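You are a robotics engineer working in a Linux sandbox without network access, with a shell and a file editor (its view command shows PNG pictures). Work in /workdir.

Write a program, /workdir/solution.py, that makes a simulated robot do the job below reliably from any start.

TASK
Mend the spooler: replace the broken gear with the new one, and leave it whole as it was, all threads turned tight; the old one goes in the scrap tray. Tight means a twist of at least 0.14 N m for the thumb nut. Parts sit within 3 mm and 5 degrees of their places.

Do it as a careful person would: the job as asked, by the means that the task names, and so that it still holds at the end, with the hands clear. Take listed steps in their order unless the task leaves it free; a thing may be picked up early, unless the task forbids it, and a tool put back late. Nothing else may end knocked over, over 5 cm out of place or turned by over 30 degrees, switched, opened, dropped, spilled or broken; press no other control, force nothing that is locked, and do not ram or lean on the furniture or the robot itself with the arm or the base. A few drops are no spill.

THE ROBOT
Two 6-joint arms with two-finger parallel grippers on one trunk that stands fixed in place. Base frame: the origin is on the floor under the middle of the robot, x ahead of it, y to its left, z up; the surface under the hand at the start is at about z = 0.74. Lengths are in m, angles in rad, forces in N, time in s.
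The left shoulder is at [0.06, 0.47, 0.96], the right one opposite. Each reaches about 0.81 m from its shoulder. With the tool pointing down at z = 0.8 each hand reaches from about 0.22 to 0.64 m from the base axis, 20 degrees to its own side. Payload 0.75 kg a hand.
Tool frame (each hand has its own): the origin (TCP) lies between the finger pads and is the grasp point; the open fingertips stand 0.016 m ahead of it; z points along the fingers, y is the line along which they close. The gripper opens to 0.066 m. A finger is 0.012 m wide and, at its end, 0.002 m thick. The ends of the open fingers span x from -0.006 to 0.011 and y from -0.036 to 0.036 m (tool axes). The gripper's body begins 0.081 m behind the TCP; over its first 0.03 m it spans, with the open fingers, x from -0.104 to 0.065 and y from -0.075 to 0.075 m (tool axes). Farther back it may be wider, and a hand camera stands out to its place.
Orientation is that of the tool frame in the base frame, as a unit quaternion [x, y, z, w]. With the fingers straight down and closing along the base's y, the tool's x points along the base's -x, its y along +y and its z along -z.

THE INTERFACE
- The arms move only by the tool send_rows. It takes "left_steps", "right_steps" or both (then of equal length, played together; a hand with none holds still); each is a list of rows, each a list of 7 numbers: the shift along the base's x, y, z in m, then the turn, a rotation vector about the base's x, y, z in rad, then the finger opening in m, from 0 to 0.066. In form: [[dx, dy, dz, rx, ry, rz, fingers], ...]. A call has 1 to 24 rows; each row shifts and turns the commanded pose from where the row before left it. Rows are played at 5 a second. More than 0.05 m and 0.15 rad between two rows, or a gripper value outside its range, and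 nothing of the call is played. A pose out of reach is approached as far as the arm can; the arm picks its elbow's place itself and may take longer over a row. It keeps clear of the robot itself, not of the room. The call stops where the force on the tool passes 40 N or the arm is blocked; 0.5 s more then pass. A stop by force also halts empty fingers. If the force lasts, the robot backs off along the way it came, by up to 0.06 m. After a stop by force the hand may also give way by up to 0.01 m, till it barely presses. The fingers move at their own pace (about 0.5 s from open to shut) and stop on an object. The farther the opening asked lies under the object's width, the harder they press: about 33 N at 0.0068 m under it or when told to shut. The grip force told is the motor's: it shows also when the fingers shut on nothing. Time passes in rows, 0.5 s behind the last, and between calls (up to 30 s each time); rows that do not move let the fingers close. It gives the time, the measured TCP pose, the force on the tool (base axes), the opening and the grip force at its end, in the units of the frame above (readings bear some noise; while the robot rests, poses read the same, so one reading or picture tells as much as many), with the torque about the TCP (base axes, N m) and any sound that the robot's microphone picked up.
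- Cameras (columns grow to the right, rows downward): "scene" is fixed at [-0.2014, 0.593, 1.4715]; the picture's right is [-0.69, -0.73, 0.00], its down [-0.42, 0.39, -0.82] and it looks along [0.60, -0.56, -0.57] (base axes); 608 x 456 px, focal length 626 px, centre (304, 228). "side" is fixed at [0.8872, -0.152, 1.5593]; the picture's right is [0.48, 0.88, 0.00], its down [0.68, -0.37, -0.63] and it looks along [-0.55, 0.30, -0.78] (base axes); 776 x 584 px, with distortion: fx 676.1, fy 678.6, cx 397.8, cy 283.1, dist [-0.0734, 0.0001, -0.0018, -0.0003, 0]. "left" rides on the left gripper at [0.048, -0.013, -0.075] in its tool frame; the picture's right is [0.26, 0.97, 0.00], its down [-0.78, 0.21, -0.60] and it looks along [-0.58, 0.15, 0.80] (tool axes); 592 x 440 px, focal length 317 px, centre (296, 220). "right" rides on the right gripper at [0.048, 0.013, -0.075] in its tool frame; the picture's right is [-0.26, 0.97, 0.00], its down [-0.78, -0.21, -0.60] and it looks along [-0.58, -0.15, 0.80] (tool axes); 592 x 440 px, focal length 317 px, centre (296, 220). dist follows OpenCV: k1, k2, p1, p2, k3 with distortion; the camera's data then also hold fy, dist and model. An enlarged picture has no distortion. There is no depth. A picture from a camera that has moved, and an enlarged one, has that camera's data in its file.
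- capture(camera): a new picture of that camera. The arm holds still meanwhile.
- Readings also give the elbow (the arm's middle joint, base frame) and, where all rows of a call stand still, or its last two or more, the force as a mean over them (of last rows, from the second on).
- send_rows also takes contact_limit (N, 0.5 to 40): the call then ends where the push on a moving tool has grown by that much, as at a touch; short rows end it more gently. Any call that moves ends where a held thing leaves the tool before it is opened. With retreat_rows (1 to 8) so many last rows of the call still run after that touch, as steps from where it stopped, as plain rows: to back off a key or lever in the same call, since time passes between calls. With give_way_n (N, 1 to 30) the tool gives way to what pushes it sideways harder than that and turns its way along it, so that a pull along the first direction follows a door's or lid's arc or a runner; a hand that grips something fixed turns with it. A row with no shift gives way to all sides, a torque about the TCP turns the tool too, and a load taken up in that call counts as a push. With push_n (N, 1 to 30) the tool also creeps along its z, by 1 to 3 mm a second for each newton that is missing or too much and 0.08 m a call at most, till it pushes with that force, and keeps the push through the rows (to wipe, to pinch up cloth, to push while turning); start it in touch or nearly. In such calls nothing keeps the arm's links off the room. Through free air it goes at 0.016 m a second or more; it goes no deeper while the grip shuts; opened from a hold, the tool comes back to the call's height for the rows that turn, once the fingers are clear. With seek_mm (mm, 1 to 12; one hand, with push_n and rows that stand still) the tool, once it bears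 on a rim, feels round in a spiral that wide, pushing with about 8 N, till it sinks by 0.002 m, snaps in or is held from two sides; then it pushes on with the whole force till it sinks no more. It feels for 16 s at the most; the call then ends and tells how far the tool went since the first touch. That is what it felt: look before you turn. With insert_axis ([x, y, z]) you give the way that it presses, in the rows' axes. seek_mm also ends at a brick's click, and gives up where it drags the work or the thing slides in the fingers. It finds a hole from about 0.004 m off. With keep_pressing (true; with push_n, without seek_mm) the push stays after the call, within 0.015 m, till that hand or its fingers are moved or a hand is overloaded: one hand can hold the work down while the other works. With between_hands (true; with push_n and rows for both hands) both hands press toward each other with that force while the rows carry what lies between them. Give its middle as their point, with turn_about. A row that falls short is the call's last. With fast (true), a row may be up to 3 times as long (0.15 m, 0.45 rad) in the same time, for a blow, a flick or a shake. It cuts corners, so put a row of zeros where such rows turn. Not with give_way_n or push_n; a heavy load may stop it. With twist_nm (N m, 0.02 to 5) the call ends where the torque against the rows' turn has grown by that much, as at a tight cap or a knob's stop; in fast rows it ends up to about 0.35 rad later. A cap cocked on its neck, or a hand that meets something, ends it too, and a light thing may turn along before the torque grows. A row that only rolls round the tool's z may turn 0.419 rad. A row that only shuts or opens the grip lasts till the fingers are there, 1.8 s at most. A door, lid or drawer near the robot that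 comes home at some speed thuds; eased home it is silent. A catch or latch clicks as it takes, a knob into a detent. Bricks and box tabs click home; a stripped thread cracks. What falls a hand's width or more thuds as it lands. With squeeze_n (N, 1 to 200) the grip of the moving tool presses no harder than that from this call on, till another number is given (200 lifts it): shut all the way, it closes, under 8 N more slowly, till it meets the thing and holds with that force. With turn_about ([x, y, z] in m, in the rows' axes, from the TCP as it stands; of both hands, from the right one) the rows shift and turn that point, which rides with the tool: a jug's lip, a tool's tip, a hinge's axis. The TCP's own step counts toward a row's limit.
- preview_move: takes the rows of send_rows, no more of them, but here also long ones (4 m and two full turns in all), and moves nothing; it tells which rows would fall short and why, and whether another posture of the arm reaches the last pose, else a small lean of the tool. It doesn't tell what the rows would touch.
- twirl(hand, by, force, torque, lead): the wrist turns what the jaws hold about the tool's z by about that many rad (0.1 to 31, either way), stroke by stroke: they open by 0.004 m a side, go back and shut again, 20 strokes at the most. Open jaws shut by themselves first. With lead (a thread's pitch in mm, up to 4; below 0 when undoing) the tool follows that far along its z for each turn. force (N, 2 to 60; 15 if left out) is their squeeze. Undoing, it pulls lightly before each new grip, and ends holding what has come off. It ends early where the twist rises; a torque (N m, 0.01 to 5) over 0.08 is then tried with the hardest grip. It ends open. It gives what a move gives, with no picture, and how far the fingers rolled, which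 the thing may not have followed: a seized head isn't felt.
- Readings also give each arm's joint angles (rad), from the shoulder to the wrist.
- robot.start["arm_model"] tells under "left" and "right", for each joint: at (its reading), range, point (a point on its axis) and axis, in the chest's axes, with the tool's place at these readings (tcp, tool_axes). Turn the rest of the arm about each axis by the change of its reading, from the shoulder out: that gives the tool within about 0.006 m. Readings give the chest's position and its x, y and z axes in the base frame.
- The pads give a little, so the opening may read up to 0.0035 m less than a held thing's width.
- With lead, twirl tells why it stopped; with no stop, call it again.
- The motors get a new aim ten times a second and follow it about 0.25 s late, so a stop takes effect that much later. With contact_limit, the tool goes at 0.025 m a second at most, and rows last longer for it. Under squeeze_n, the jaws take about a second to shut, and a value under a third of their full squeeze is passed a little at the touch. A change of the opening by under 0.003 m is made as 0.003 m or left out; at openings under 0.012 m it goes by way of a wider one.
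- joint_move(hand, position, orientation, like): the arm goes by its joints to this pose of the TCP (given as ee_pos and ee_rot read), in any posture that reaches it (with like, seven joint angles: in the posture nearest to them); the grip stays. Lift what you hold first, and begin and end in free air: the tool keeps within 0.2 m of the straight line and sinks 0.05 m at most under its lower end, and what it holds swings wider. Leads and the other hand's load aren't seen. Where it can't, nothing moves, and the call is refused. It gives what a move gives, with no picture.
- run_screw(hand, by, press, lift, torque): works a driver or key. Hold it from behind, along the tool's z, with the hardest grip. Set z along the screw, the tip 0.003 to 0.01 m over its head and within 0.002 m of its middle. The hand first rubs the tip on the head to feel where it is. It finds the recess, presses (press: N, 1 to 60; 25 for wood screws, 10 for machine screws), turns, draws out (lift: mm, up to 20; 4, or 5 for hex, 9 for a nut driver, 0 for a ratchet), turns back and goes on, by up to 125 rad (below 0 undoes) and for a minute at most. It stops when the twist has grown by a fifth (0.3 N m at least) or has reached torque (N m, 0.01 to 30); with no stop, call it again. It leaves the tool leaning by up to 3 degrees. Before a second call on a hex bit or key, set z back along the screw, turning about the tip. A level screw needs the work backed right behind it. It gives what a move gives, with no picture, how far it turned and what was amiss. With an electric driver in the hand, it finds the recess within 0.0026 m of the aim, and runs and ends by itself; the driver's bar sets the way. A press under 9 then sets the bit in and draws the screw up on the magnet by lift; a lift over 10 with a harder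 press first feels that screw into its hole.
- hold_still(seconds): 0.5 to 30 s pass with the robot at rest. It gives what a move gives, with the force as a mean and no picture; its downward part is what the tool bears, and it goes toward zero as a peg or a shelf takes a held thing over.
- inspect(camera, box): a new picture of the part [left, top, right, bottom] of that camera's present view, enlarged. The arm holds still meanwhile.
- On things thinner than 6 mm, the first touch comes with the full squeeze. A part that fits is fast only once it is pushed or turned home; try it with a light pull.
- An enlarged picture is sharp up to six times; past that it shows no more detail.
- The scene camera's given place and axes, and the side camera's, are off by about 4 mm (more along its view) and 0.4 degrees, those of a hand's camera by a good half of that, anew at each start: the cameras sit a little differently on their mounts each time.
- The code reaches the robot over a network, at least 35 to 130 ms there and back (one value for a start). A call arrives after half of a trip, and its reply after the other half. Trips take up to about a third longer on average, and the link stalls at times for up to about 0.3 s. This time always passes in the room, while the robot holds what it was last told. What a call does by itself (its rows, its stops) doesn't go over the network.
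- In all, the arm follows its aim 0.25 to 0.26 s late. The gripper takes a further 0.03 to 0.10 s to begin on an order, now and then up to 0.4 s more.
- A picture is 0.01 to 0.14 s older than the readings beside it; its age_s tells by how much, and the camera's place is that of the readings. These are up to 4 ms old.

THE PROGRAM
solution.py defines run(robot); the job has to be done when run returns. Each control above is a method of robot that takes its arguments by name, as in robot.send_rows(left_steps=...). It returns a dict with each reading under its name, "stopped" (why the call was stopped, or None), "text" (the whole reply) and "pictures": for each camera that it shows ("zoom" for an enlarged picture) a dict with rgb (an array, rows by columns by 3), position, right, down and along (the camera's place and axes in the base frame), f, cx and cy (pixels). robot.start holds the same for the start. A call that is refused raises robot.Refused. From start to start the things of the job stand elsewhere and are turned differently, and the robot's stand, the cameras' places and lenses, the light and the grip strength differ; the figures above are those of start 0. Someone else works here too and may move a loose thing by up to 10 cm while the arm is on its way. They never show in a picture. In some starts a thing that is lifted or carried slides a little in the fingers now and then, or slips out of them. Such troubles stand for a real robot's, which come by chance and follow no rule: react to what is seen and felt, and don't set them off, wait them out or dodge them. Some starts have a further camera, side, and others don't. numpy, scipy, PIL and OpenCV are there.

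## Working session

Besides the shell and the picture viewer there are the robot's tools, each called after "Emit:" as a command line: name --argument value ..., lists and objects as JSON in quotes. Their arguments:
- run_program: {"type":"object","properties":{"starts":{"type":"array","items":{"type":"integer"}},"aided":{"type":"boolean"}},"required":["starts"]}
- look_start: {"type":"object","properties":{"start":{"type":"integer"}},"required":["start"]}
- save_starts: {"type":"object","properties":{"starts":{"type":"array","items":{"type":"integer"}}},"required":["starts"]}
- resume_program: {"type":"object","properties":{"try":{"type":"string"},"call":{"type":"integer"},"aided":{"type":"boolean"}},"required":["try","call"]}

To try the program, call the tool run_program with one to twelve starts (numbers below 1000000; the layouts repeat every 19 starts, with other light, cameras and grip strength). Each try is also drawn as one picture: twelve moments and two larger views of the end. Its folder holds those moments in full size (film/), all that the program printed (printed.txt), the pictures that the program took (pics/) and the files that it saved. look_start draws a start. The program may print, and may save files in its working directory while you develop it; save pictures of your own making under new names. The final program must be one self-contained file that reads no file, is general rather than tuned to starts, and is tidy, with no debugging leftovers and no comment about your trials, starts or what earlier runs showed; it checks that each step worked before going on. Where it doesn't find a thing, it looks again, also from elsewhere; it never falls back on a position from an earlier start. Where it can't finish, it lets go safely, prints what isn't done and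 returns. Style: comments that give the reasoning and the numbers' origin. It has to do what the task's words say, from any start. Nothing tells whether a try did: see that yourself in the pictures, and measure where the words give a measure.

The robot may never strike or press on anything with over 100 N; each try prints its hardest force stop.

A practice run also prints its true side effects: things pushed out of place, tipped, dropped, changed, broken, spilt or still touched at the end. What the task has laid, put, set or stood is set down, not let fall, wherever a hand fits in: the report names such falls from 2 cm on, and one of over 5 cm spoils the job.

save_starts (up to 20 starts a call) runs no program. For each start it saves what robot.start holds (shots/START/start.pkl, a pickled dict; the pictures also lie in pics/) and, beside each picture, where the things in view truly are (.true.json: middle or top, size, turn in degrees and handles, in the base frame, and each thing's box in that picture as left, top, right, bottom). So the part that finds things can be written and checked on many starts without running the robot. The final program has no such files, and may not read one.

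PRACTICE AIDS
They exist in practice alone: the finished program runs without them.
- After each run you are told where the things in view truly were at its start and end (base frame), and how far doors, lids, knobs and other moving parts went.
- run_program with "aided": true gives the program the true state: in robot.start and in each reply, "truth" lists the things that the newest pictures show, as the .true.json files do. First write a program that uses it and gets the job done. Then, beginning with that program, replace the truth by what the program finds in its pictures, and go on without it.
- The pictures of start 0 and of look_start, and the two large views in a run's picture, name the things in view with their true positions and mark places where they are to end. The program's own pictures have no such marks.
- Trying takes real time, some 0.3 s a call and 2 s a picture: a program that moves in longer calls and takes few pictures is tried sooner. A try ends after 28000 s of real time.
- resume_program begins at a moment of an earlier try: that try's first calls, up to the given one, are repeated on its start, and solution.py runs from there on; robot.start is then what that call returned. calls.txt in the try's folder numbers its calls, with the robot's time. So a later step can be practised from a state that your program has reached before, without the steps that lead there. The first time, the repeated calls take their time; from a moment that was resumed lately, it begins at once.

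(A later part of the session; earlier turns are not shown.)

```bash
cd /workdir && wc -l src/*.py && cat src/g_plan.py
```

```text
    97 src/a_geom.py
   116 src/b_mesh.py
   402 src/c_vision.py
   117 src/d_parts.py
   297 src/e_arm.py
   260 src/f_bench.py
   266 src/g_plan.py
   544 src/h_job.py
  2099 total


# ---------------------------------------------------------------- choosing grips, places and ways

FINGERTIP = np.array([3, 0, 16.5]) * MM    # the middle between the two, in the tool frame
PUSHING = 6 * MM                           # an opening in which a round thing nestles as it is pushed


def bulk(width):
    """Boxes (low and high corners) that hold the +y half of the gripper, in the tool frame:
    four lengths of a finger, then the rail, the camera, the housing opposite it and the wrist."""
    finger = np.array([[(-4, 0, 10), (10, 4, 16.5)], [(-8, 0, 0), (12, 8, 10)],
                       [(-14, 0, -20), (16, 18, 0)], [(-22, 0, -70), (28, 32, -20)]]) * MM + (0, width / 2, 0)
    body = np.array([[(-35, 0, -100), (35, 77, -62)], [(30, 0, -100), (66, 25, -65)],
                     [(-106, 0, -150), (-30, 28, -85)], [(-45, 0, -230), (45, 45, -100)]]) * MM
    return np.r_[finger, body]


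def distance_to(boxes, points):
    points, boxes = np.float32(points), np.float32(boxes)
    outside = (np.maximum(np.maximum(low - points, points - high), 0) for low, high in boxes)
    return np.sqrt(min(np.einsum("ij,ij->i", d, d).min(initial=1) for d in outside))


def clearance(T, width, dots, part=None):
    """The least distance from these dots to the gripper at the pose T, and to the part it holds."""
    dots = apply(inv(T), dots)
    dots = dots[(abs(dots[:, :2]) < 0.14).all(1) & (dots[:, 2] < 0.13)]
    least = distance_to(bulk(width), np.c_[dots[:, 0], abs(dots[:, 1]), dots[:, 2]])
    if part:
        least = min(least, distance_to([(part.mesh.low, part.mesh.high)], apply(inv(part.grip), dots)))
    return least


def undersides(T, width):
    """The lowest height of each of the gripper's boxes."""
    up = np.stack([T[..., 2, 0], -abs(T[..., 2, 1]), T[..., 2, 2]], -1)
    return T[..., 2, 3:] + (up[..., None, None, :] * bulk(width)).min(-2).sum(-1)


def distances(free):
    """For each cell of the chart, how far the nearest one is that is not free."""
    return cv2.distanceTransform(np.uint8(free), cv2.DIST_L2, 5) * Chart.CELL


class Planner(Bench):
    STAND_DOTS = Bench.STAND.dots(10 * MM)
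    STEEPEST = 52    # degrees of lean at which the gripper's body comes down to the fingertips' level

    def __init__(self, robot):
        super().__init__(robot)
        self.bare = None    # which cells of the chart are bare table
        self.top = None     # and which are table at all
        self.active = None  # the hand that is out of its waiting place

    def lost(self):
        return [t for t in self.things if t.T is None and all(t is not hand.held for hand in self.hands)]

    def obstacles(self, *without):
        return np.concatenate([self.STAND_DOTS] + [apply(self.place(t), t.dots) for t in self.placed(*without)])

    def allows(self, T, part, steepest, leeway=False):
        """Whether tool poses lean no more than this, and keep the gripper off the table."""
        over_table = undersides(T, part.opening) - self.B[2, 3] - np.repeat([-2, 5], 4) * MM
        return (-T[..., 2, 2] > np.cos((steepest + 6 * leeway) * DEG)) & (over_table.min(-1) > -4 * MM * leeway)

    def strain(self, hand, T, part, steepest):
        """A cost for tool poses: 1 for a lean of 15 degrees, and 1 for an arm that is 5 cm beyond
        its easy range. It rises steeply toward a straight elbow, where the arm is hard to steer.
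        Other things being equal, the camera is to look away from the shoulder. The limits are
        wider once the part is held, since a grip never comes out just as planned."""
        stretch, leeway = hand.stretch(T), hand.held is part
        cost = (np.maximum(abs(stretch - 0.41) - 0.11, 0) / 0.05) ** 2 + (np.maximum(stretch - 0.585, 0) / 0.007) ** 2
        cost += (1 + T[..., 2, 2]) / (1 - np.cos(15 * DEG))
        cost += 0.2 * (1 + (unit(T[..., :2, 3] - hand.shoulder[:2]) * T[..., :2, 0]).sum(-1))
        # The nut is not held with a lean, but its thread bears the few degrees that bring it in reach.
        near = stretch < REACH + (4 + 6 * leeway + 14 * (part is self.nut)) * MM
        return np.where(near & self.allows(T, part, steepest, leeway), cost, np.inf)

    @staticmethod
    def crowding(hand, T, width, dots):
        """A cost for coming within 12 mm of something that stands higher than the fingertips, and
        for a twisted forearm. The wrist keeps off its limits, and off straight, where it flips."""
        least = clearance(T, width, dots[dots[:, 2] > apply(T, FINGERTIP)[2] - 0.5 * MM])
        if least < 1.5 * MM:
            return np.inf
        q = hand.posture(T)
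        if abs(q[5]) > 2.85 or abs(q[3]) > 2 or not 0.4 < q[4] < 2.1:
            return np.inf
        return (max(12 * MM - least, 0) / (5 * MM)) ** 2 + (max(abs(q[3]) - 0.8, 0) / 0.4) ** 2

    def plan(self, part, targets, costs, steepest=None):
        """The easiest hand, grip and target (bench frame) for taking the part there, or None.
        Options are tried in the order of their cheap costs, till none can beat the best."""
        dots, holder = self.obstacles(part), [hand for hand in self.hands if hand.held is part]
        if holder:
            holds = [(holder[0], inv(part.grip), 0)]
        else:
            limit = self.STEEPEST if part.slack in (LYING, FREE) else part.steepest
            poses = self.place(part) @ part.grips
            extra = part.grip_costs + part.failures
            holds = [(hand, grip, strain + 0.3 * (hand is not self.active)) for hand in self.hands
                     for grip, strain in zip(part.grips, self.strain(hand, poses, part, limit) + extra)
                     if strain < np.inf]
        options, taking = [], {}
        for k, (hand, grip, strain) in enumerate(holds):
            rough = strain + costs + self.strain(hand, self.B @ targets @ grip, part, steepest or part.steepest)
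            options += [(rough[j], k, j) for j in np.argsort(rough)[:40 + 3000 // len(holds)]]
        best, choice = np.inf, None
        for rough, k, j in sorted(options):
            if rough >= best - 0.2:
                break
            hand, grip, _ = holds[k]
            if k not in taking:
                taking[k] = 0 if holder else self.crowding(hand, self.place(part) @ grip, part.opening, dots)
            cost = rough + taking[k]
            if cost < best:
                cost += self.crowding(hand, self.B @ targets[j] @ grip, part.opening, dots)
            if cost < best:
                best, choice = cost, (hand, grip, targets[j])
        return choice

    def room(self, *without, above=-1.0):
        """For each cell of the chart, its distance from the nearest thing that reaches above this height."""
        free = np.ones(Chart.GRID.shape[:2], np.uint8)
        for thing in self.placed(self.leaflet, *without):
            dots = apply(self.place(thing), thing.dots)
            free[Chart.cells(dots[dots[:, 2] > above])] = 0
        return distances(free)

    def remoteness(self, *points):
        """A cost for places on the table that one and the same hand has to reach."""
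        return np.min([sum((np.maximum(norm(p - hand.shoulder + 0.22 * UP) - 0.5, 0) / 0.05) ** 2 for p in points)
                       for hand in self.hands], 0) + np.maximum(0.28 - points[0][..., 0], 0) / 0.02

    def parking(self, part, rest, onward):
        """Poses on bare table for a part, and their costs. It is bound for the point onward."""
        rooms = distances(self.bare), self.room(part)
        spots = np.dstack([Chart.GRID, np.full(self.bare.shape, self.B[2, 3])])[::4, ::4]
        base = self.remoteness(spots, onward) + 2 * norm(spots - onward)
        # The gripper widens upward at about 45 degrees, and what topples needs its own length.
        berth = 30 * MM + 0.9 * part.mesh.high[2]
        targets, costs = [], []
        for turn in np.arange(-135, 181, 45) * DEG:
            lying, kernel = spin(z=turn) @ rest, np.zeros((61, 61), np.uint8)
            outline = apply(pose(self.B[:3, :3]) @ lying, part.dots)[:, :2]
            kernel[tuple(np.rint(outline / Chart.CELL).astype(int).T + 30)] = 1
            edge, near = (cv2.erode(room, kernel)[::4, ::4] for room in rooms)
            good = (edge > 15 * MM) & (near > 20 * MM)
            crowded = 6 * np.maximum(1 - near / berth, 0) ** 2 + 4 * np.maximum(1 - edge / (berth + 0.02), 0) ** 2
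            targets += [shift(x, y) @ lying for x, y, _ in apply(inv(self.B), spots[good])]
            costs += list((base + crowded)[good] + 0.3 * abs(turn))
        best = np.argsort(costs)[:2000]
        return np.reshape(targets, (-1, 4, 4))[best], np.array(costs)[best]

    def righting(self, part, targets, costs, better):
        """The costs of these targets plus those of taking the part again from there, by a grip that
        can set it down in one of the better rests. Only the likeliest targets are worked out."""
        dots, full = self.obstacles(part), np.full(len(targets), np.inf)
        for grip in part.grips[self.allows(self.B @ better[:, None] @ part.grips, part, self.STEEPEST).any(0)]:
            for hand in self.hands:
                poses = self.B @ targets @ grip
                rough = costs + self.strain(hand, poses, part, self.STEEPEST)
                for j in np.argsort(rough)[:200:4]:
                    if rough[j] < min(full[j], full.min() + 3):
                        full[j] = min(full[j], rough[j] + self.crowding(hand, poses[j], part.opening, dots))
        return full

    def relay(self, part, onward):
        """A plan for setting the part down on its way, as nearly the right way up as a grip allows."""
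        for number, rest in enumerate(part.rests):
            targets, costs = self.parking(part, rest, onward)
            if number:
                costs = self.righting(part, targets, costs, part.rests[:number])
            choice = self.plan(part, targets, costs, self.STEEPEST)
            if choice:
                return choice

    def slides(self, part):
        """Straight slides that bring a part to a freer or nearer place, the best first. Each is the
        point behind the part where a push starts, just over what it lies on, and the way to go."""
        body = apply(self.place(part), part.dots)
        low, middle = body[:, 2].min(), body.mean(0)
        blocked = (self.room(part, above=low + 4 * MM) == 0) | (self.top == 0)
        room = np.minimum(self.room(part), distances(self.bare) + 10 * MM)

        def cost(way):
            return 10 * np.maximum(1 - room[Chart.cells(body + way)] / 0.06, 0).mean() + self.remoteness(middle + way)

        found = []
        for heading in np.arange(0, 360, 10) * DEG:
            R = spin(z=heading)[:3, :3]
            along, aside, _ = ((body - middle) @ R).T
            rear = along[abs(aside) < abs(aside).min() + 8 * MM].min()
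            point = np.r_[middle[:2] + (rear - 10 * MM) * R[:2, 0], low + 2 * MM]
            for length in np.arange(10, 151, 10) * MM:
                way = length * R[:, 0]
                if blocked[Chart.cells(body + way)].mean() > blocked[Chart.cells(body)].mean() + 0.08:
                    break
                if length > 25 * MM and cost(way) < cost(0) - 0.5:
                    found.append((cost(way) + length / 0.04, point, way))
        return [slide[1:] for slide in sorted(found, key=lambda slide: slide[0])]

    def push_plan(self, part):
        """A hand, the tool poses at which it begins and ends a push, and the part's way; or None."""
        others, everything = self.obstacles(part), self.obstacles()

        def tips_at(hand, point, attitude):
            T = hand.within_reach(shift(*point) @ attitude @ shift(*-FINGERTIP), FINGERTIP)
            return raised(T, point[2] - undersides(T, PUSHING).min())

        for point, way in self.slides(part):
            for hand, turn, lean, tilt in product(self.hands, (0, 180), (0, 20), (0, 15, -15)):
                attitude = spin(z=np.arctan2(way[1], way[0])) @ spin(tilt * DEG, -lean * DEG) @ facing(0 * UP, turn * DEG)
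                if max(hand.stretch(shift(*p) @ attitude) for p in (point, point + way)) > REACH + 0.12:
                    continue
                path = [tips_at(hand, point + way * k / 3, attitude) for k in range(4)]
                if all(hand.stretch(T) <= REACH and self.crowding(hand, T, PUSHING, others if k else everything) < np.inf
                       for k, T in enumerate(path)):
                    return hand, path[0], path[-1], way

    def travel(self, hand, goal, width=None):
        """Up, across and down to the goal, no higher than needed to keep 15 mm clear."""
        if self.active not in (hand, None):
            self.withdraw(self.active)
        self.active = hand
        start, goal, dots = hand.tool, hand.within_reach(goal), self.obstacles()
        floor = self.B[2, 3] + max([0] + [thing.mesh.high[2] for thing in self.lost()])    # those may be anywhere
        wide, part = max(hand.width, width or 0), hand.held

        def clear(T):
            under = min(undersides(T, wide).min(), apply(T @ part.grip, part.dots)[:, 2].min() if part else 9)
            return min(under - floor, clearance(T, wide, dots, part)) > 15 * MM

        lowest = max(start[2, 3], goal[2, 3])
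        for height in np.arange(lowest, max(lowest + 0.01, self.B[2, 3] + 0.34), 0.015):
            rise, over = (hand.within_reach(raised(T, height - T[2, 3])) for T in (start, goal))
            first, last = hand.angles(rise), hand.posture(over)
            count = int(max(abs(last - first).max() / 0.12, norm(gap(over, rise)[:3]) / 0.03)) + 1
            path = np.linspace(first, last, count + 1)
            poses = [hand.chain.forward(q + hand.zero)[0] for q in path]
            if all(T[2, 3] > lowest - 0.03 and clear(T) for T in poses):
                break
        if height > start[2, 3] + 2 * MM:
            hand.go(rise, pace=0.02)
        hand.follow(path[1:], rest=1, width=width)
        if height > goal[2, 3] + 2 * MM:
            hand.go(goal, pace=0.015, rest=1)

    def withdraw(self, hand):
        """To the waiting place: before its own shoulder, where the other arm never comes."""
        self.active = hand
        self.travel(hand, facing(hand.shoulder * (1, 1, 0) + (0.2, 0, self.B[2, 3] + 0.28), 0))
        self.active = None

    def viewpoint(self, hand, point, distance, turn=0.0):
        """A tool pose from which the point shows just above the fingertips in the picture."""
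        heading = np.arctan2(*(point - hand.shoulder)[1::-1]) + turn
        for lean in np.arange(10, 61, 5) * DEG:
            T = facing(point, heading, lean) @ shift(x=0.15 * distance, z=-distance)
            if hand.stretch(T) < 0.58:
                break
        dots = self.obstacles()
        while clearance(T, OPEN, dots, hand.held) < 20 * MM:
            T = raised(T, 10 * MM)
        return T
```

```bash
cd /workdir && cat src/h_job.py
```

```text
# ---------------------------------------------------------------- finding things

class Unfinished(Exception):
    """The job cannot be carried on."""


class Scout(Planner):
    # Places for looking over the table with the left hand, mirrored for the right: x, y, lean.
    # The fingers hide half of a picture, so it takes several to cover all that a hand can reach.
    STATIONS = ((0.30, 0.12, 10), (0.30, 0.10, -15), (0.32, 0.32, -15), (0.34, 0.30, 10))

    located = False

    def stations(self, hand, turn):
        side = np.sign(hand.shoulder[1])
        return [facing((x, side * y, self.B[2, 3] + 0.33), side * turn, lean * DEG) for x, y, lean in self.STATIONS]

    def tour(self, hand, turn):
        """Go from station to station, and give a picture at each."""
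        for T in self.stations(hand, turn):
            self.travel(hand, T)
            yield hand.picture()

    def begin(self):
        """Find the spooler, and by it the errors of both hands."""
        for hand in self.hands:
            hand.anchor(max(1.04 - hand.tool[2, 3], 10 * MM))
        for hand in self.hands:
            self.withdraw(hand)
        for hand in self.hands:
            if not any(self.find_mount(hand, list(self.tour(hand, turn * DEG))) for turn in (0, -30, 30)):
                raise Unfinished(f"the {hand.side} camera does not show its fingers")
        self.find_spooler()
        for hand in self.hands:
            seen = 0
            for turn in np.array([0, 45, -45, 20, -20]) * DEG:
                if seen < 3:
                    self.travel(hand, self.viewpoint(hand, self.B[:3, 3] + 0.02 * UP, 0.19, turn))
                    seen += self.look(hand, reach=30 if seen else 70)
            if not seen:
                raise Retry(f"the {hand.side} camera does not show the spooler")
        self.located = True
        return True

    def find_spooler(self):
        for turn in np.array([0, -30, 30]) * DEG:
            for hand in self.hands[::-1]:    # each by itself: their errors differ and are not known yet
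                shots = []
                for view in self.tour(hand, turn):
                    shots.append((view, hand.camera, self.own_body(hand)))
                    score, B = Chart(shots, self.B[2, 3]).find(self.assembly(), np.arange(0, 360, 6) * DEG, 20)
                    if score > 0.28:
                        self.B = B
                        return
        raise Unfinished("the spooler was not found")

    def shot(self, hand, T):
        self.travel(hand, T, None if hand.held else OPEN)
        self.look(hand)
        held = [hand.held.mesh.moved(inv(hand.mount) @ hand.held.grip)] if hand.held else []
        return self.views[0], hand.camera, self.own_body(hand) + held

    def masked(self, shots):
        """The shots with all that is known on the table added to what hides."""
        return [(view, camera, hiding + [t.mesh.moved(inv(camera) @ self.place(t)) for t in self.placed()])
                for view, camera, hiding in shots]

    def shots_of(self, point, distance, turns):
        hand = min(self.hands, key=lambda hand: norm(point - hand.shoulder) - 0.1 * (hand is self.active))
        return [self.shot(hand, self.viewpoint(hand, point, distance, turn * DEG)) for turn in turns]

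    def proposals(self, thing, shots):
        """Ways in which a lost thing may lie, each with its slack: on the table or, if it has been
        handled, also on one of the other things or back on its seat."""
        tiers, found = [(Chart(self.masked(shots), self.B[2, 3], self.top), 0, True, LYING)], []
        if thing.last is not None and isinstance(thing, Part):
            chart, near = Chart(shots, self.B[2, 3], self.top), self.room() < 15 * MM
            tiers += [(chart, height * MM, near, FALLEN) for height in (5, 18, 32)]
            sunk = raised(thing.last, thing.seat[2, 3] - thing.last[2, 3])
            found += [(raised(T, thing.engaged * k / 2), FALLEN) for T in (thing.seat, sunk) for k in range(3)]
        for chart, height, allowed, slack in tiers:
            for rest in thing.rests:
                score, T = chart.find(thing.mesh.moved(rest), thing.turns(rest), 6, height, allowed)
                T = inv(self.B) @ T
                if score > 0.2:
                    found.append((shift(*T[:2, 3], height) @ spin(z=yaw_of(T)) @ rest, slack))
        return found

    def judge(self, thing, T, slack, shots):
        """Fit a pose to one shot after the other, and then once more for the score: the number of
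        outline points on edges, less the quarter that finds one by chance. Each shot's camera may
        be off by about 1.5 mm."""
        shake = np.diag(np.repeat([1.5 * MM, 0.7 * DEG], 3) ** 2)
        S, spread, fits = self.B @ T, np.linalg.inv(doubt_from(slack, np.eye(3))), []
        for view, camera, hiding in shots * 2:
            R = np.kron(np.eye(2), camera[:3, :3])
            fits.append(Guess(thing.mesh, inv(camera) @ S, R.T @ np.linalg.inv(spread + shake) @ R))
            fit([view], fits[-1:], hiding, camera[2, :3], (10, 5, 3, 2))
            if fits[-1].seen:
                S, spread = camera @ fits[-1].T, R @ fits[-1].covariance @ R.T
        count, shown = np.sum([(g.count, g.shown) for g in fits[len(shots):]], 0)
        step = gap(inv(self.B) @ S, T) * (np.array(slack) >= 2)
        # Lying on the table is likelier than on something. An upturned nut has the outline of an
        # upright one, and scores alike as either; an upright one scores 0.6 as much as upturned.
        favour = (1.15 if slack == LYING else 1) * (1.3 if thing is self.nut and T[2, 2] < -0.9 else 1)
        return (count - shown / 4) * favour, count / max(shown, 1), nudged(T, step), slack

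    def pick_out(self, thing, shots):
        """Seek a lost thing in these shots, and make sure of it and of its pose from nearby."""
        def ranked(shots, more=()):
            masked = self.masked(shots)
            judged = [self.judge(thing, T, slack, masked) for T, slack in (*self.proposals(thing, shots), *more)]
            return sorted((j for j in judged if j[0] > 0), key=lambda j: -j[0])

        visited = []
        for _, _, T, slack in ranked(shots):
            point = apply(self.B @ T, thing.middle)
            if len(visited) < 2 and all(norm(point - other) > 0.04 for other in visited):
                visited.append(point)
                close = self.shots_of(point, 0.09 + thing.radius, (0, 60))
                for score, support, T, slack in ranked(close, [(T, slack)])[:1]:
                    # Among the spooler's many edges, a shape that is not there scores up to 50.
                    if support > 0.3 and score > (15 if slack == LYING else 30 if support > 0.5 else 70):
                        thing.T = thing.last = T
                        thing.slack = LYING if slack == LYING else FREE
                        return

    def find_leaflet(self, shots):
        """It is only in the way, so its colour is enough: paper, with table before and beside it.
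        It stands behind the spooler, if at all; the floor beside the table has its colour too."""
        points, colours, _ = top_view(leaflet(60))
        beside = [(20 * MM, y * MM, 0) for y in (-250, -230, 230, 250)] * 4
        before = [(-12 * MM, y * MM, 0) for y in range(-200, 201, 12)]
        behind = (abs(Chart.GRID - self.B[:2, 3] - (0.16, 0)) < (0.13, 0.25)).all(-1)
        pattern, turns = (points, colours, np.array(beside + before)), np.arange(-30, 31, 2) * DEG
        score, T = Chart(self.masked(shots), self.B[2, 3]).scan(pattern, turns, behind)[0]
        if score > 0.3:
            self.leaflet.T = inv(self.B) @ T

    def find_lost(self, things=None):
        """Find what is lost: first near where it was, then all over the table."""
        def missing():
            return [thing for thing in self.lost() if thing in (things or self.things)]

        for thing in missing():
            if thing.last is not None:
                point = apply(self.B @ thing.last, thing.middle) * (1, 1, 0) + self.B[2, 3] * UP
                self.pick_out(thing, self.shots_of(point, 0.25, (0, 60, -60)))
        for turn in np.array([0, -35, 35]) * DEG:
            if missing():
                hands = sorted(self.hands, key=lambda hand: hand is not self.active)
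                shots = [self.shot(hand, T) for hand in hands for T in self.stations(hand, turn)]
                if self.bare is None:
                    self.find_leaflet(shots)
                    self.bare, self.top = Chart(self.masked(shots), self.B[2, 3]).table()
                for thing in missing():
                    self.pick_out(thing, shots)
        if missing():
            raise Unfinished("not found: the " + ", the ".join(thing.name for thing in missing()))


# ---------------------------------------------------------------- the job

class Mechanic(Scout):
    STROKE = 2.6    # the roll joint ends at 3.05 rad either way
    LEAD = 1 * MM   # the nut has an M6 thread

    def persist(self, attempt, stock):
        """Repeat an attempt till it tells of success. Whatever goes wrong, the next one starts from
        what is then seen and felt; with stock, whatever has gone missing is found first."""
        troubled = False
        for _ in range(20):
            try:
                if troubled:
                    self.recover()
                troubled = False
                if stock and self.located:
                    self.take_stock()
                if attempt():
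                    return
            except (Retry, self.robot.Refused) as trouble:
                print("Trying again:", trouble)
                troubled = True
        raise Unfinished("too many attempts have failed")

    def bring(self, part, aims, finish):
        """Take a part to one of the poses that aims() lists with their costs, and finish there.
        Where no grip serves both ends, the part is set down between and taken anew."""
        targets = aims()[0]
        if not len(targets):
            raise Unfinished(f"no place is free for the {part.name}")
        onward = apply(self.B, targets[0][:3, 3])
        if part.T is not None:
            choice = self.plan(part, *aims()) or self.relay(part, onward)
            if not choice:
                raise Unfinished(f"no grip reaches the {part.name}")
            self.pick(choice[0], part, choice[1])
            self.take_stock()
        choice = self.plan(part, *aims())
        if choice and finish(choice[0], part, choice[2]):
            return True
        if self.active.held:
            relay = self.relay(part, onward)
            if not relay:
                raise Unfinished(f"no place to set down the {part.name}")
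            self.lay(relay[0], part, relay[2])
            if choice:    # it would not go on: it may have been misjudged from the first, so seek it anew
                part.T = None
        return False

    def take_stock(self):
        """With a part in hand, only the tray is worth a search."""
        carried = self.active and self.active.held
        if not carried or carried is self.old:
            self.find_lost([self.tray] if carried else None)
        if self.nut.T is not None and self.nut.slack == FREE and self.on_stud(self.nut.T):
            self.nut.T, self.nut.slack = raised(self.nut.seat, self.nut.T[2, 3] - self.nut.seat[2, 3]), THREADED

    def recover(self):
        """Back off upward, letting go of what is not carried."""
        hand = self.active
        if hand is None:
            return
        if hand.lost_hold():
            hand.held.last, hand.held = self.held_pose(hand), None
        hand.relax()
        if not hand.held and hand.order == 0:
            hand.grip(hand.width + 14 * MM)
        rise = 30 * MM if hand.tool[2, 3] < self.B[2, 3] + 0.3 else -30 * MM    # unless it is high up already
        hand.go(hand.within_reach(raised(hand.tool, rise)), pace=6 * MM)
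        hand.anchor(10 * MM)

    # -------- taking

    def pick(self, hand, part, grip):
        threaded = part is self.nut and self.on_stud(part.T)
        # Should this fail, the next attempt is to come from another side, where light and way differ.
        part.failures = part.failures + (part.grips[:, :3, 0] @ grip[:3, 0] > np.cos(35 * DEG))
        self.reach_for(hand, part, self.nut_grip(hand, self.STROKE) if threaded else grip)
        part.failures = 0
        if threaded:
            self.unscrew(hand)
        else:
            hand.held, part.T = part, None
        rise = 8 * MM + (part.engaged if part.slack != LYING else 10 * MM)
        hand.go(hand.within_reach(raised(hand.tool, rise)), pace=4 * MM)
        self.look(hand, part)

    def reach_for(self, hand, part, grip):
        def goal(height):
            return raised(hand.within_reach(self.place(part) @ grip), height)

        part.hold = apply(grip, (2 * MM, 0, 11 * MM))
        self.travel(hand, goal(0) @ shift(z=-0.07), part.opening)
        self.sight(hand, part, 40)
        hand.go(goal(18 * MM), pace=0.015)
        hand.settle(goal(18 * MM), across=1.5 * MM, height=3 * MM)
        self.sight(hand, part)
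        self.close_on(hand, part, goal(0))

    def sight(self, hand, thing, reach=0):
        """Look at a thing that has to be there. A loose one that is farther off than the hands'
        errors explain counts as lost, for a fit that goes far may catch on the wrong edges."""
        before = thing.T
        seen = self.look(hand, thing, reach) or (thing.T is not None and self.look(hand, thing, 40))
        if thing.slack in (LYING, FREE):
            if not seen or norm(gap(thing.T, before)[:3]) > (15 if thing is self.tray else 8) * MM:
                thing.T = None
                raise Retry(f"the {thing.name} is not where it was")
        elif not seen and not self.guesses[self.plate].seen:
            raise Retry("the spooler does not show")

    def close_on(self, hand, part, T):
        left = hand.advance(T, step=3 * MM)
        if left > 2.5 * MM:
            raise Retry(f"the fingers met something on the way to the {part.name}")
        T = raised(T, max(left, 0))
        hand.settle(T, across=1 * MM, height=1.2 * MM, tries=8)
        if norm(gap(T, hand.tool)[:3]) > 3 * MM:
            raise Retry(f"the fingers did not come to rest at the {part.name}")
        hand.relax()
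        hand.grip(0)
        part.grip = inv(hand.tool) @ self.place(part)
        if abs(hand.width - part.width) > 5 * MM:
            part.T = None
            raise Retry(f"the fingers missed the {part.name}")

    # -------- setting down

    def carrying(self, hand, target, height):
        """The tool pose that holds the part this high over the target."""
        grip = hand.held.grip
        return raised(hand.within_reach(self.B @ target @ inv(grip), grip[:3, 3]), height)

    def let_go(self, hand, part, T, slack):
        hand.held, part.T, part.last, part.slack = None, T, T, slack
        hand.grip(part.width + 14 * MM)
        hand.relax()
        hand.go(hand.within_reach(raised(hand.tool, 28 * MM)), pace=5 * MM)

    def lay(self, hand, part, target):
        """Set the part down on the table, or in the tray."""
        goal = partial(self.carrying, hand, target)
        self.travel(hand, goal(20 * MM))
        self.look(hand, part)
        hand.settle(goal(8 * MM), part.grip[:3, 3], across=2 * MM, height=3 * MM)
        # Heights away from the spooler are good to a few mm, so the table is felt for.
        if hand.advance(goal(-5 * MM), part.grip[:3, 3]) > 10 * MM:
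            self.bare &= norm(Chart.GRID - apply(self.B @ target, part.middle)[:2]) > 0.04
            raise Retry(f"something lies where the {part.name} was to go")
        self.let_go(hand, part, target, LYING)
        self.sight(hand, part, 30)
        return True

    def park(self, part):
        if part.T is not None and part.slack == LYING:
            return True
        return self.bring(part, lambda: self.parking(part, part.rests[0], self.B[:3, 3]), self.lay)

    def scrap(self):
        old, tray = self.old, self.tray

        def in_tray():
            turns = np.arange(0, 360, 15) * DEG
            return np.array([tray.T @ shift(z=4 * MM) @ spin(z=turn) for turn in turns]), 0 * turns

        def lay_in(hand, _, target):
            planned = tray.T
            self.travel(hand, self.carrying(hand, target, 0) @ shift(z=-0.06))
            self.sight(hand, tray, 40)
            return self.lay(hand, old, tray.T @ inv(planned) @ target)

        def scrapped():
            return old.T is not None and tray.T is not None and \
                (abs(apply(inv(tray.T) @ old.T, old.middle)) < (0.028, 0.038, 0.014)).all()

        if scrapped() or (self.bring(old, in_tray, lay_in) and scrapped()):
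            self.things.remove(old)
        return old not in self.things

    # -------- putting together

    def insert(self, hand, part, target, depth=0.0):
        """Lower the part onto its pins or shaft, and tell whether it got within depth of the target.
        A bore catches from 1.3 mm off, about as far as friction scatters a small move. So the
        part is lowered gently, and where it meets a rim it is lifted and aimed anew."""
        goal = partial(self.carrying, hand, target)
        self.travel(hand, goal(part.engaged + 10 * MM))
        left, hand.snapped = part.engaged, False
        for peck in range(12):
            if peck % 3 == 0:
                self.look(hand, part)
                hand.settle(goal(left + 6 * MM), part.grip[:3, 3], height=2 * MM)
                self.look(hand, part)
            aside = shift(*(peck >= 4) * MM * np.array([np.cos(2.4 * peck), np.sin(2.4 * peck)]))
            hand.settle(aside @ goal(left + 4 * MM), part.grip[:3, 3], 0.6 * MM, 2 * MM, tries=3)
            left = hand.advance(aside @ goal(-1 * MM), part.grip[:3, 3]) - 1 * MM
            if left < depth + 2.5 * MM or hand.snapped:
                return True
            hand.go(goal(left + 5 * MM), pressing=True)
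        hand.go(goal(part.engaged + 10 * MM), pace=4 * MM)
        return False

    def sits(self, hand, part, target):
        """Judge by a fit that is free to find the part anywhere near."""
        seen = self.look(hand, part)
        if part.T is None or not seen:
            return False
        off = gap(part.T, target)
        if norm(off[:3]) > 2 * MM or norm(off[3:5]) > 2.5 * DEG or (part is self.crank and abs(off[5]) > 3.5 * DEG):
            return False
        part.T, part.slack = target, SEATED
        return True

    def seat(self, hand, part, target):
        if not self.insert(hand, part, target):
            return False
        # Crank and cone snap onto their shafts at about 15 N; at 26 N the fingers slide on them.
        snaps = part in (self.crank, self.cone)
        hand.press(22 if snaps else 4, part.grip[:3, 3])
        hand.relax()
        self.let_go(hand, part, target, FREE)
        return self.sits(hand, part, target) and (hand.snapped or not snaps)

    def mount(self, part):
        # A round part may go on in any turn, though the cone is best left as it was.
        count = 22 if part is self.new else 24 if part is self.cone else 1
        turns = np.arange(count) * 2 * np.pi / count
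        targets = np.array([part.seat @ spin(z=turn) for turn in turns]), 3.0 * (part is self.cone) * (turns > 0)
        return self.bring(part, lambda: targets, self.seat)

    # -------- the nut

    def mount_nut(self):
        nut, turns = self.nut, np.arange(0, 360, 15) * DEG
        targets = np.array([nut.seat @ spin(z=turn) for turn in turns]), 0 * turns
        if nut.T is None or nut.slack in (LYING, FREE):
            return self.bring(nut, lambda: targets, self.screw_on)
        choice = self.plan(nut, *targets)
        if choice and nut.slack == THREADED:    # an attempt was cut short with the nut on its stud
            self.reach_for(choice[0], nut, self.nut_grip(choice[0], -self.STROKE))
            return self.tighten(choice[0])
        if self.park(nut):    # it would not screw home: take it off, and see anew which way up it is
            nut.T = None
        return False

    @staticmethod
    def on_stud(T):
        return norm(T[:2, 3]) < 2.5 * MM and lean_of(T) < 12 * DEG

    def nut_grip(self, hand, winding):
        T = self.place(self.nut)
        upright = hand.within_reach(T @ self.nut.grips[0], (0, 0, 10 * MM))
        return inv(T) @ hand.wound(upright, winding)

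    def nut_height(self, hand):
        """How far the nut is above its seat."""
        return (self.held_pose(hand) if hand.held else self.nut.T)[2, 3] - self.nut.seat[2, 3]

    def turn_nut(self, hand, angle, **options):
        hand.roll(angle, **options)
        self.nut.T = self.nut.last = raised(self.nut.T, -self.LEAD * angle / (2 * np.pi))

    def regrip(self, hand, winding):
        """Let go of the nut on its stud, roll the wrist back and take it again. The arm may sink
        by some mm in a roll, so the fingertips are first lifted well clear of the cover."""
        nut = self.nut
        hand.relax()
        hand.grip(nut.opening)
        above = raised(self.place(nut) @ self.nut_grip(hand, hand.winding(hand.q)), 7 * MM)
        hand.settle(above, across=2.5 * MM, height=2 * MM)
        hand.relax()
        hand.roll(winding - hand.winding(hand.q))
        self.look(hand, nut)
        self.close_on(hand, nut, self.place(nut) @ self.nut_grip(hand, winding))

    def unscrew(self, hand):
        nut = self.nut
        nut.slack = THREADED
        for stroke in range(16):
            if stroke:
                self.regrip(hand, self.STROKE)
            self.turn_nut(hand, -2 * self.STROKE)
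            if self.nut_height(hand) > 5.9 * MM - 0.1 * MM * stroke:    # the thread lets go at about 6 mm
                # Pull lightly. The fingers may slide instead, so it is the picture that tells.
                risen = hand.advance(raised(hand.tool, 5 * MM), way=1) < 1.5 * MM
                hand.held, on_stud, nut.T = nut, nut.T, None
                seen = self.look(hand, nut)
                if (seen and self.nut_height(hand) > 8.5 * MM) or (risen and not seen):
                    return
                hand.held, nut.T = None, on_stud
        raise Retry("the thumb nut does not come off")

    def screw_on(self, hand, nut, target):
        if norm(nut.grip[:2, 3]) > 2 * MM or lean_of(DOWN @ nut.grip) > 4 * DEG:
            return False    # it would wobble as the tool rolls: set it down and take it anew
        target = inv(self.B) @ hand.wound(self.B @ target @ inv(nut.grip), -self.STROKE) @ nut.grip
        if not self.insert(hand, nut, target, 4.8 * MM):    # it rests 5 to 6 mm high on the thread's start
            return False
        # It may have slid in the fingers instead, on the stud's tip or beside it, and would fall when let go.
        hand.press(4, nut.grip[:3, 3])
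        self.look(hand, nut)
        if not (self.on_stud(self.held_pose(hand)) and 3 * MM < self.nut_height(hand) < 7.5 * MM):
            raise Retry("the thumb nut did not go onto its stud")
        nut.T, nut.slack, hand.held = raised(nut.seat, self.nut_height(hand)), THREADED, None
        return self.tighten(hand)

    def tighten(self, hand):
        """A stroke lowers the nut by 0.8 mm, and pictures give its height to 0.5 mm. So it is run
        down in whole strokes to 1.6 mm, and from there on with an eye on the twist."""
        nut, idle = self.nut, []
        for stroke in range(14):
            if stroke:
                self.regrip(hand, -self.STROKE)
            if self.nut_height(hand) > 4 * MM:
                hand.relax()
                hand.press(4, nut.grip[:3, 3])    # a light push lets the thread catch
            if self.nut_height(hand) > 1.6 * MM:
                for _ in range(4):
                    self.turn_nut(hand, self.STROKE / 2, twist_nm=0.18)
                    idle.append(hand.twist)
            elif twist := self.turn_home(hand, np.median(idle or [0])):
                self.let_go(hand, nut, nut.T, THREADED)
                if self.look(hand, nut) and abs(self.nut_height(hand)) < 1.2 * MM:
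                    nut.T, nut.slack = nut.seat, SEATED
                    print(f"The thumb nut is tight: it took a twist of {twist:.2f} N m.")
                    return True
                break
        nut.T, nut.slack = raised(nut.seat, max(self.nut_height(hand), 0)), SEATED
        raise Retry("the thumb nut does not screw home")

    def turn_home(self, hand, idle):
        """One stroke in short pieces; gives the twist if the nut got tight, else None. Once it bears,
        the twist grows by about 0.35 N m a radian. 0.14 N m is asked; the rest covers friction and the
        reading's noise of 0.03. A weak grip slips earlier, and then a longer mean has to do."""
        twists = [0] * 10
        while hand.winding(hand.q) < self.STROKE:
            self.turn_nut(hand, 0.05 if max(twists[-2:]) > 0.1 else 0.2)
            twists.append(idle - hand.twist)
            if np.mean(twists[-3:]) > 0.25 or np.mean(twists[-10:]) > 0.2:
                return np.mean(twists[-3:])
        return None

    # -------- the whole

    def steps(self):
        """The leaflet's order backward as far as the gear, and forward again."""
        return ([("finding the spooler", self.begin)]
                + [(f"taking off the {part.name}", partial(self.park, part))
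                   for part in (self.cone, self.crank, self.nut, self.cover)]
                + [("putting the broken gear in the scrap tray", self.scrap)]
                + [(f"putting on the {part.name}", self.mount_nut if part is self.nut else partial(self.mount, part))
                   for part in (self.new, self.cover, self.nut, self.crank, self.cone)])

    def stand_down(self):
        """One attempt at setting down what is still in hand, and at getting the hand out of the way."""
        hand = self.active
        choice = hand and hand.held and self.relay(hand.held, self.B[:3, 3])
        if choice:
            self.lay(hand, hand.held, choice[2])
        elif hand and hand.held:    # no place is free: lower it where it is, till it bears on something
            hand.advance(raised(hand.tool, self.B[2, 3] - hand.tool[2, 3]), step=6 * MM)
            self.let_go(hand, hand.held, None, FREE)
        if hand:
            self.withdraw(hand)
        return True


def run(robot):
    mechanic = Mechanic(robot)
    steps = mechanic.steps()
    try:
        while steps:
            mechanic.persist(steps[0][1], stock=True)
            steps.pop(0)
        print("The spooler is mended.")
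    except Unfinished as reason:
        print(f"Giving up: {reason}. Not done: {'; '.join(name for name, _ in steps)}.")
    try:
        mechanic.persist(mechanic.stand_down, stock=False)
    except Unfinished:
        print("The hand could not be taken clear.")
```

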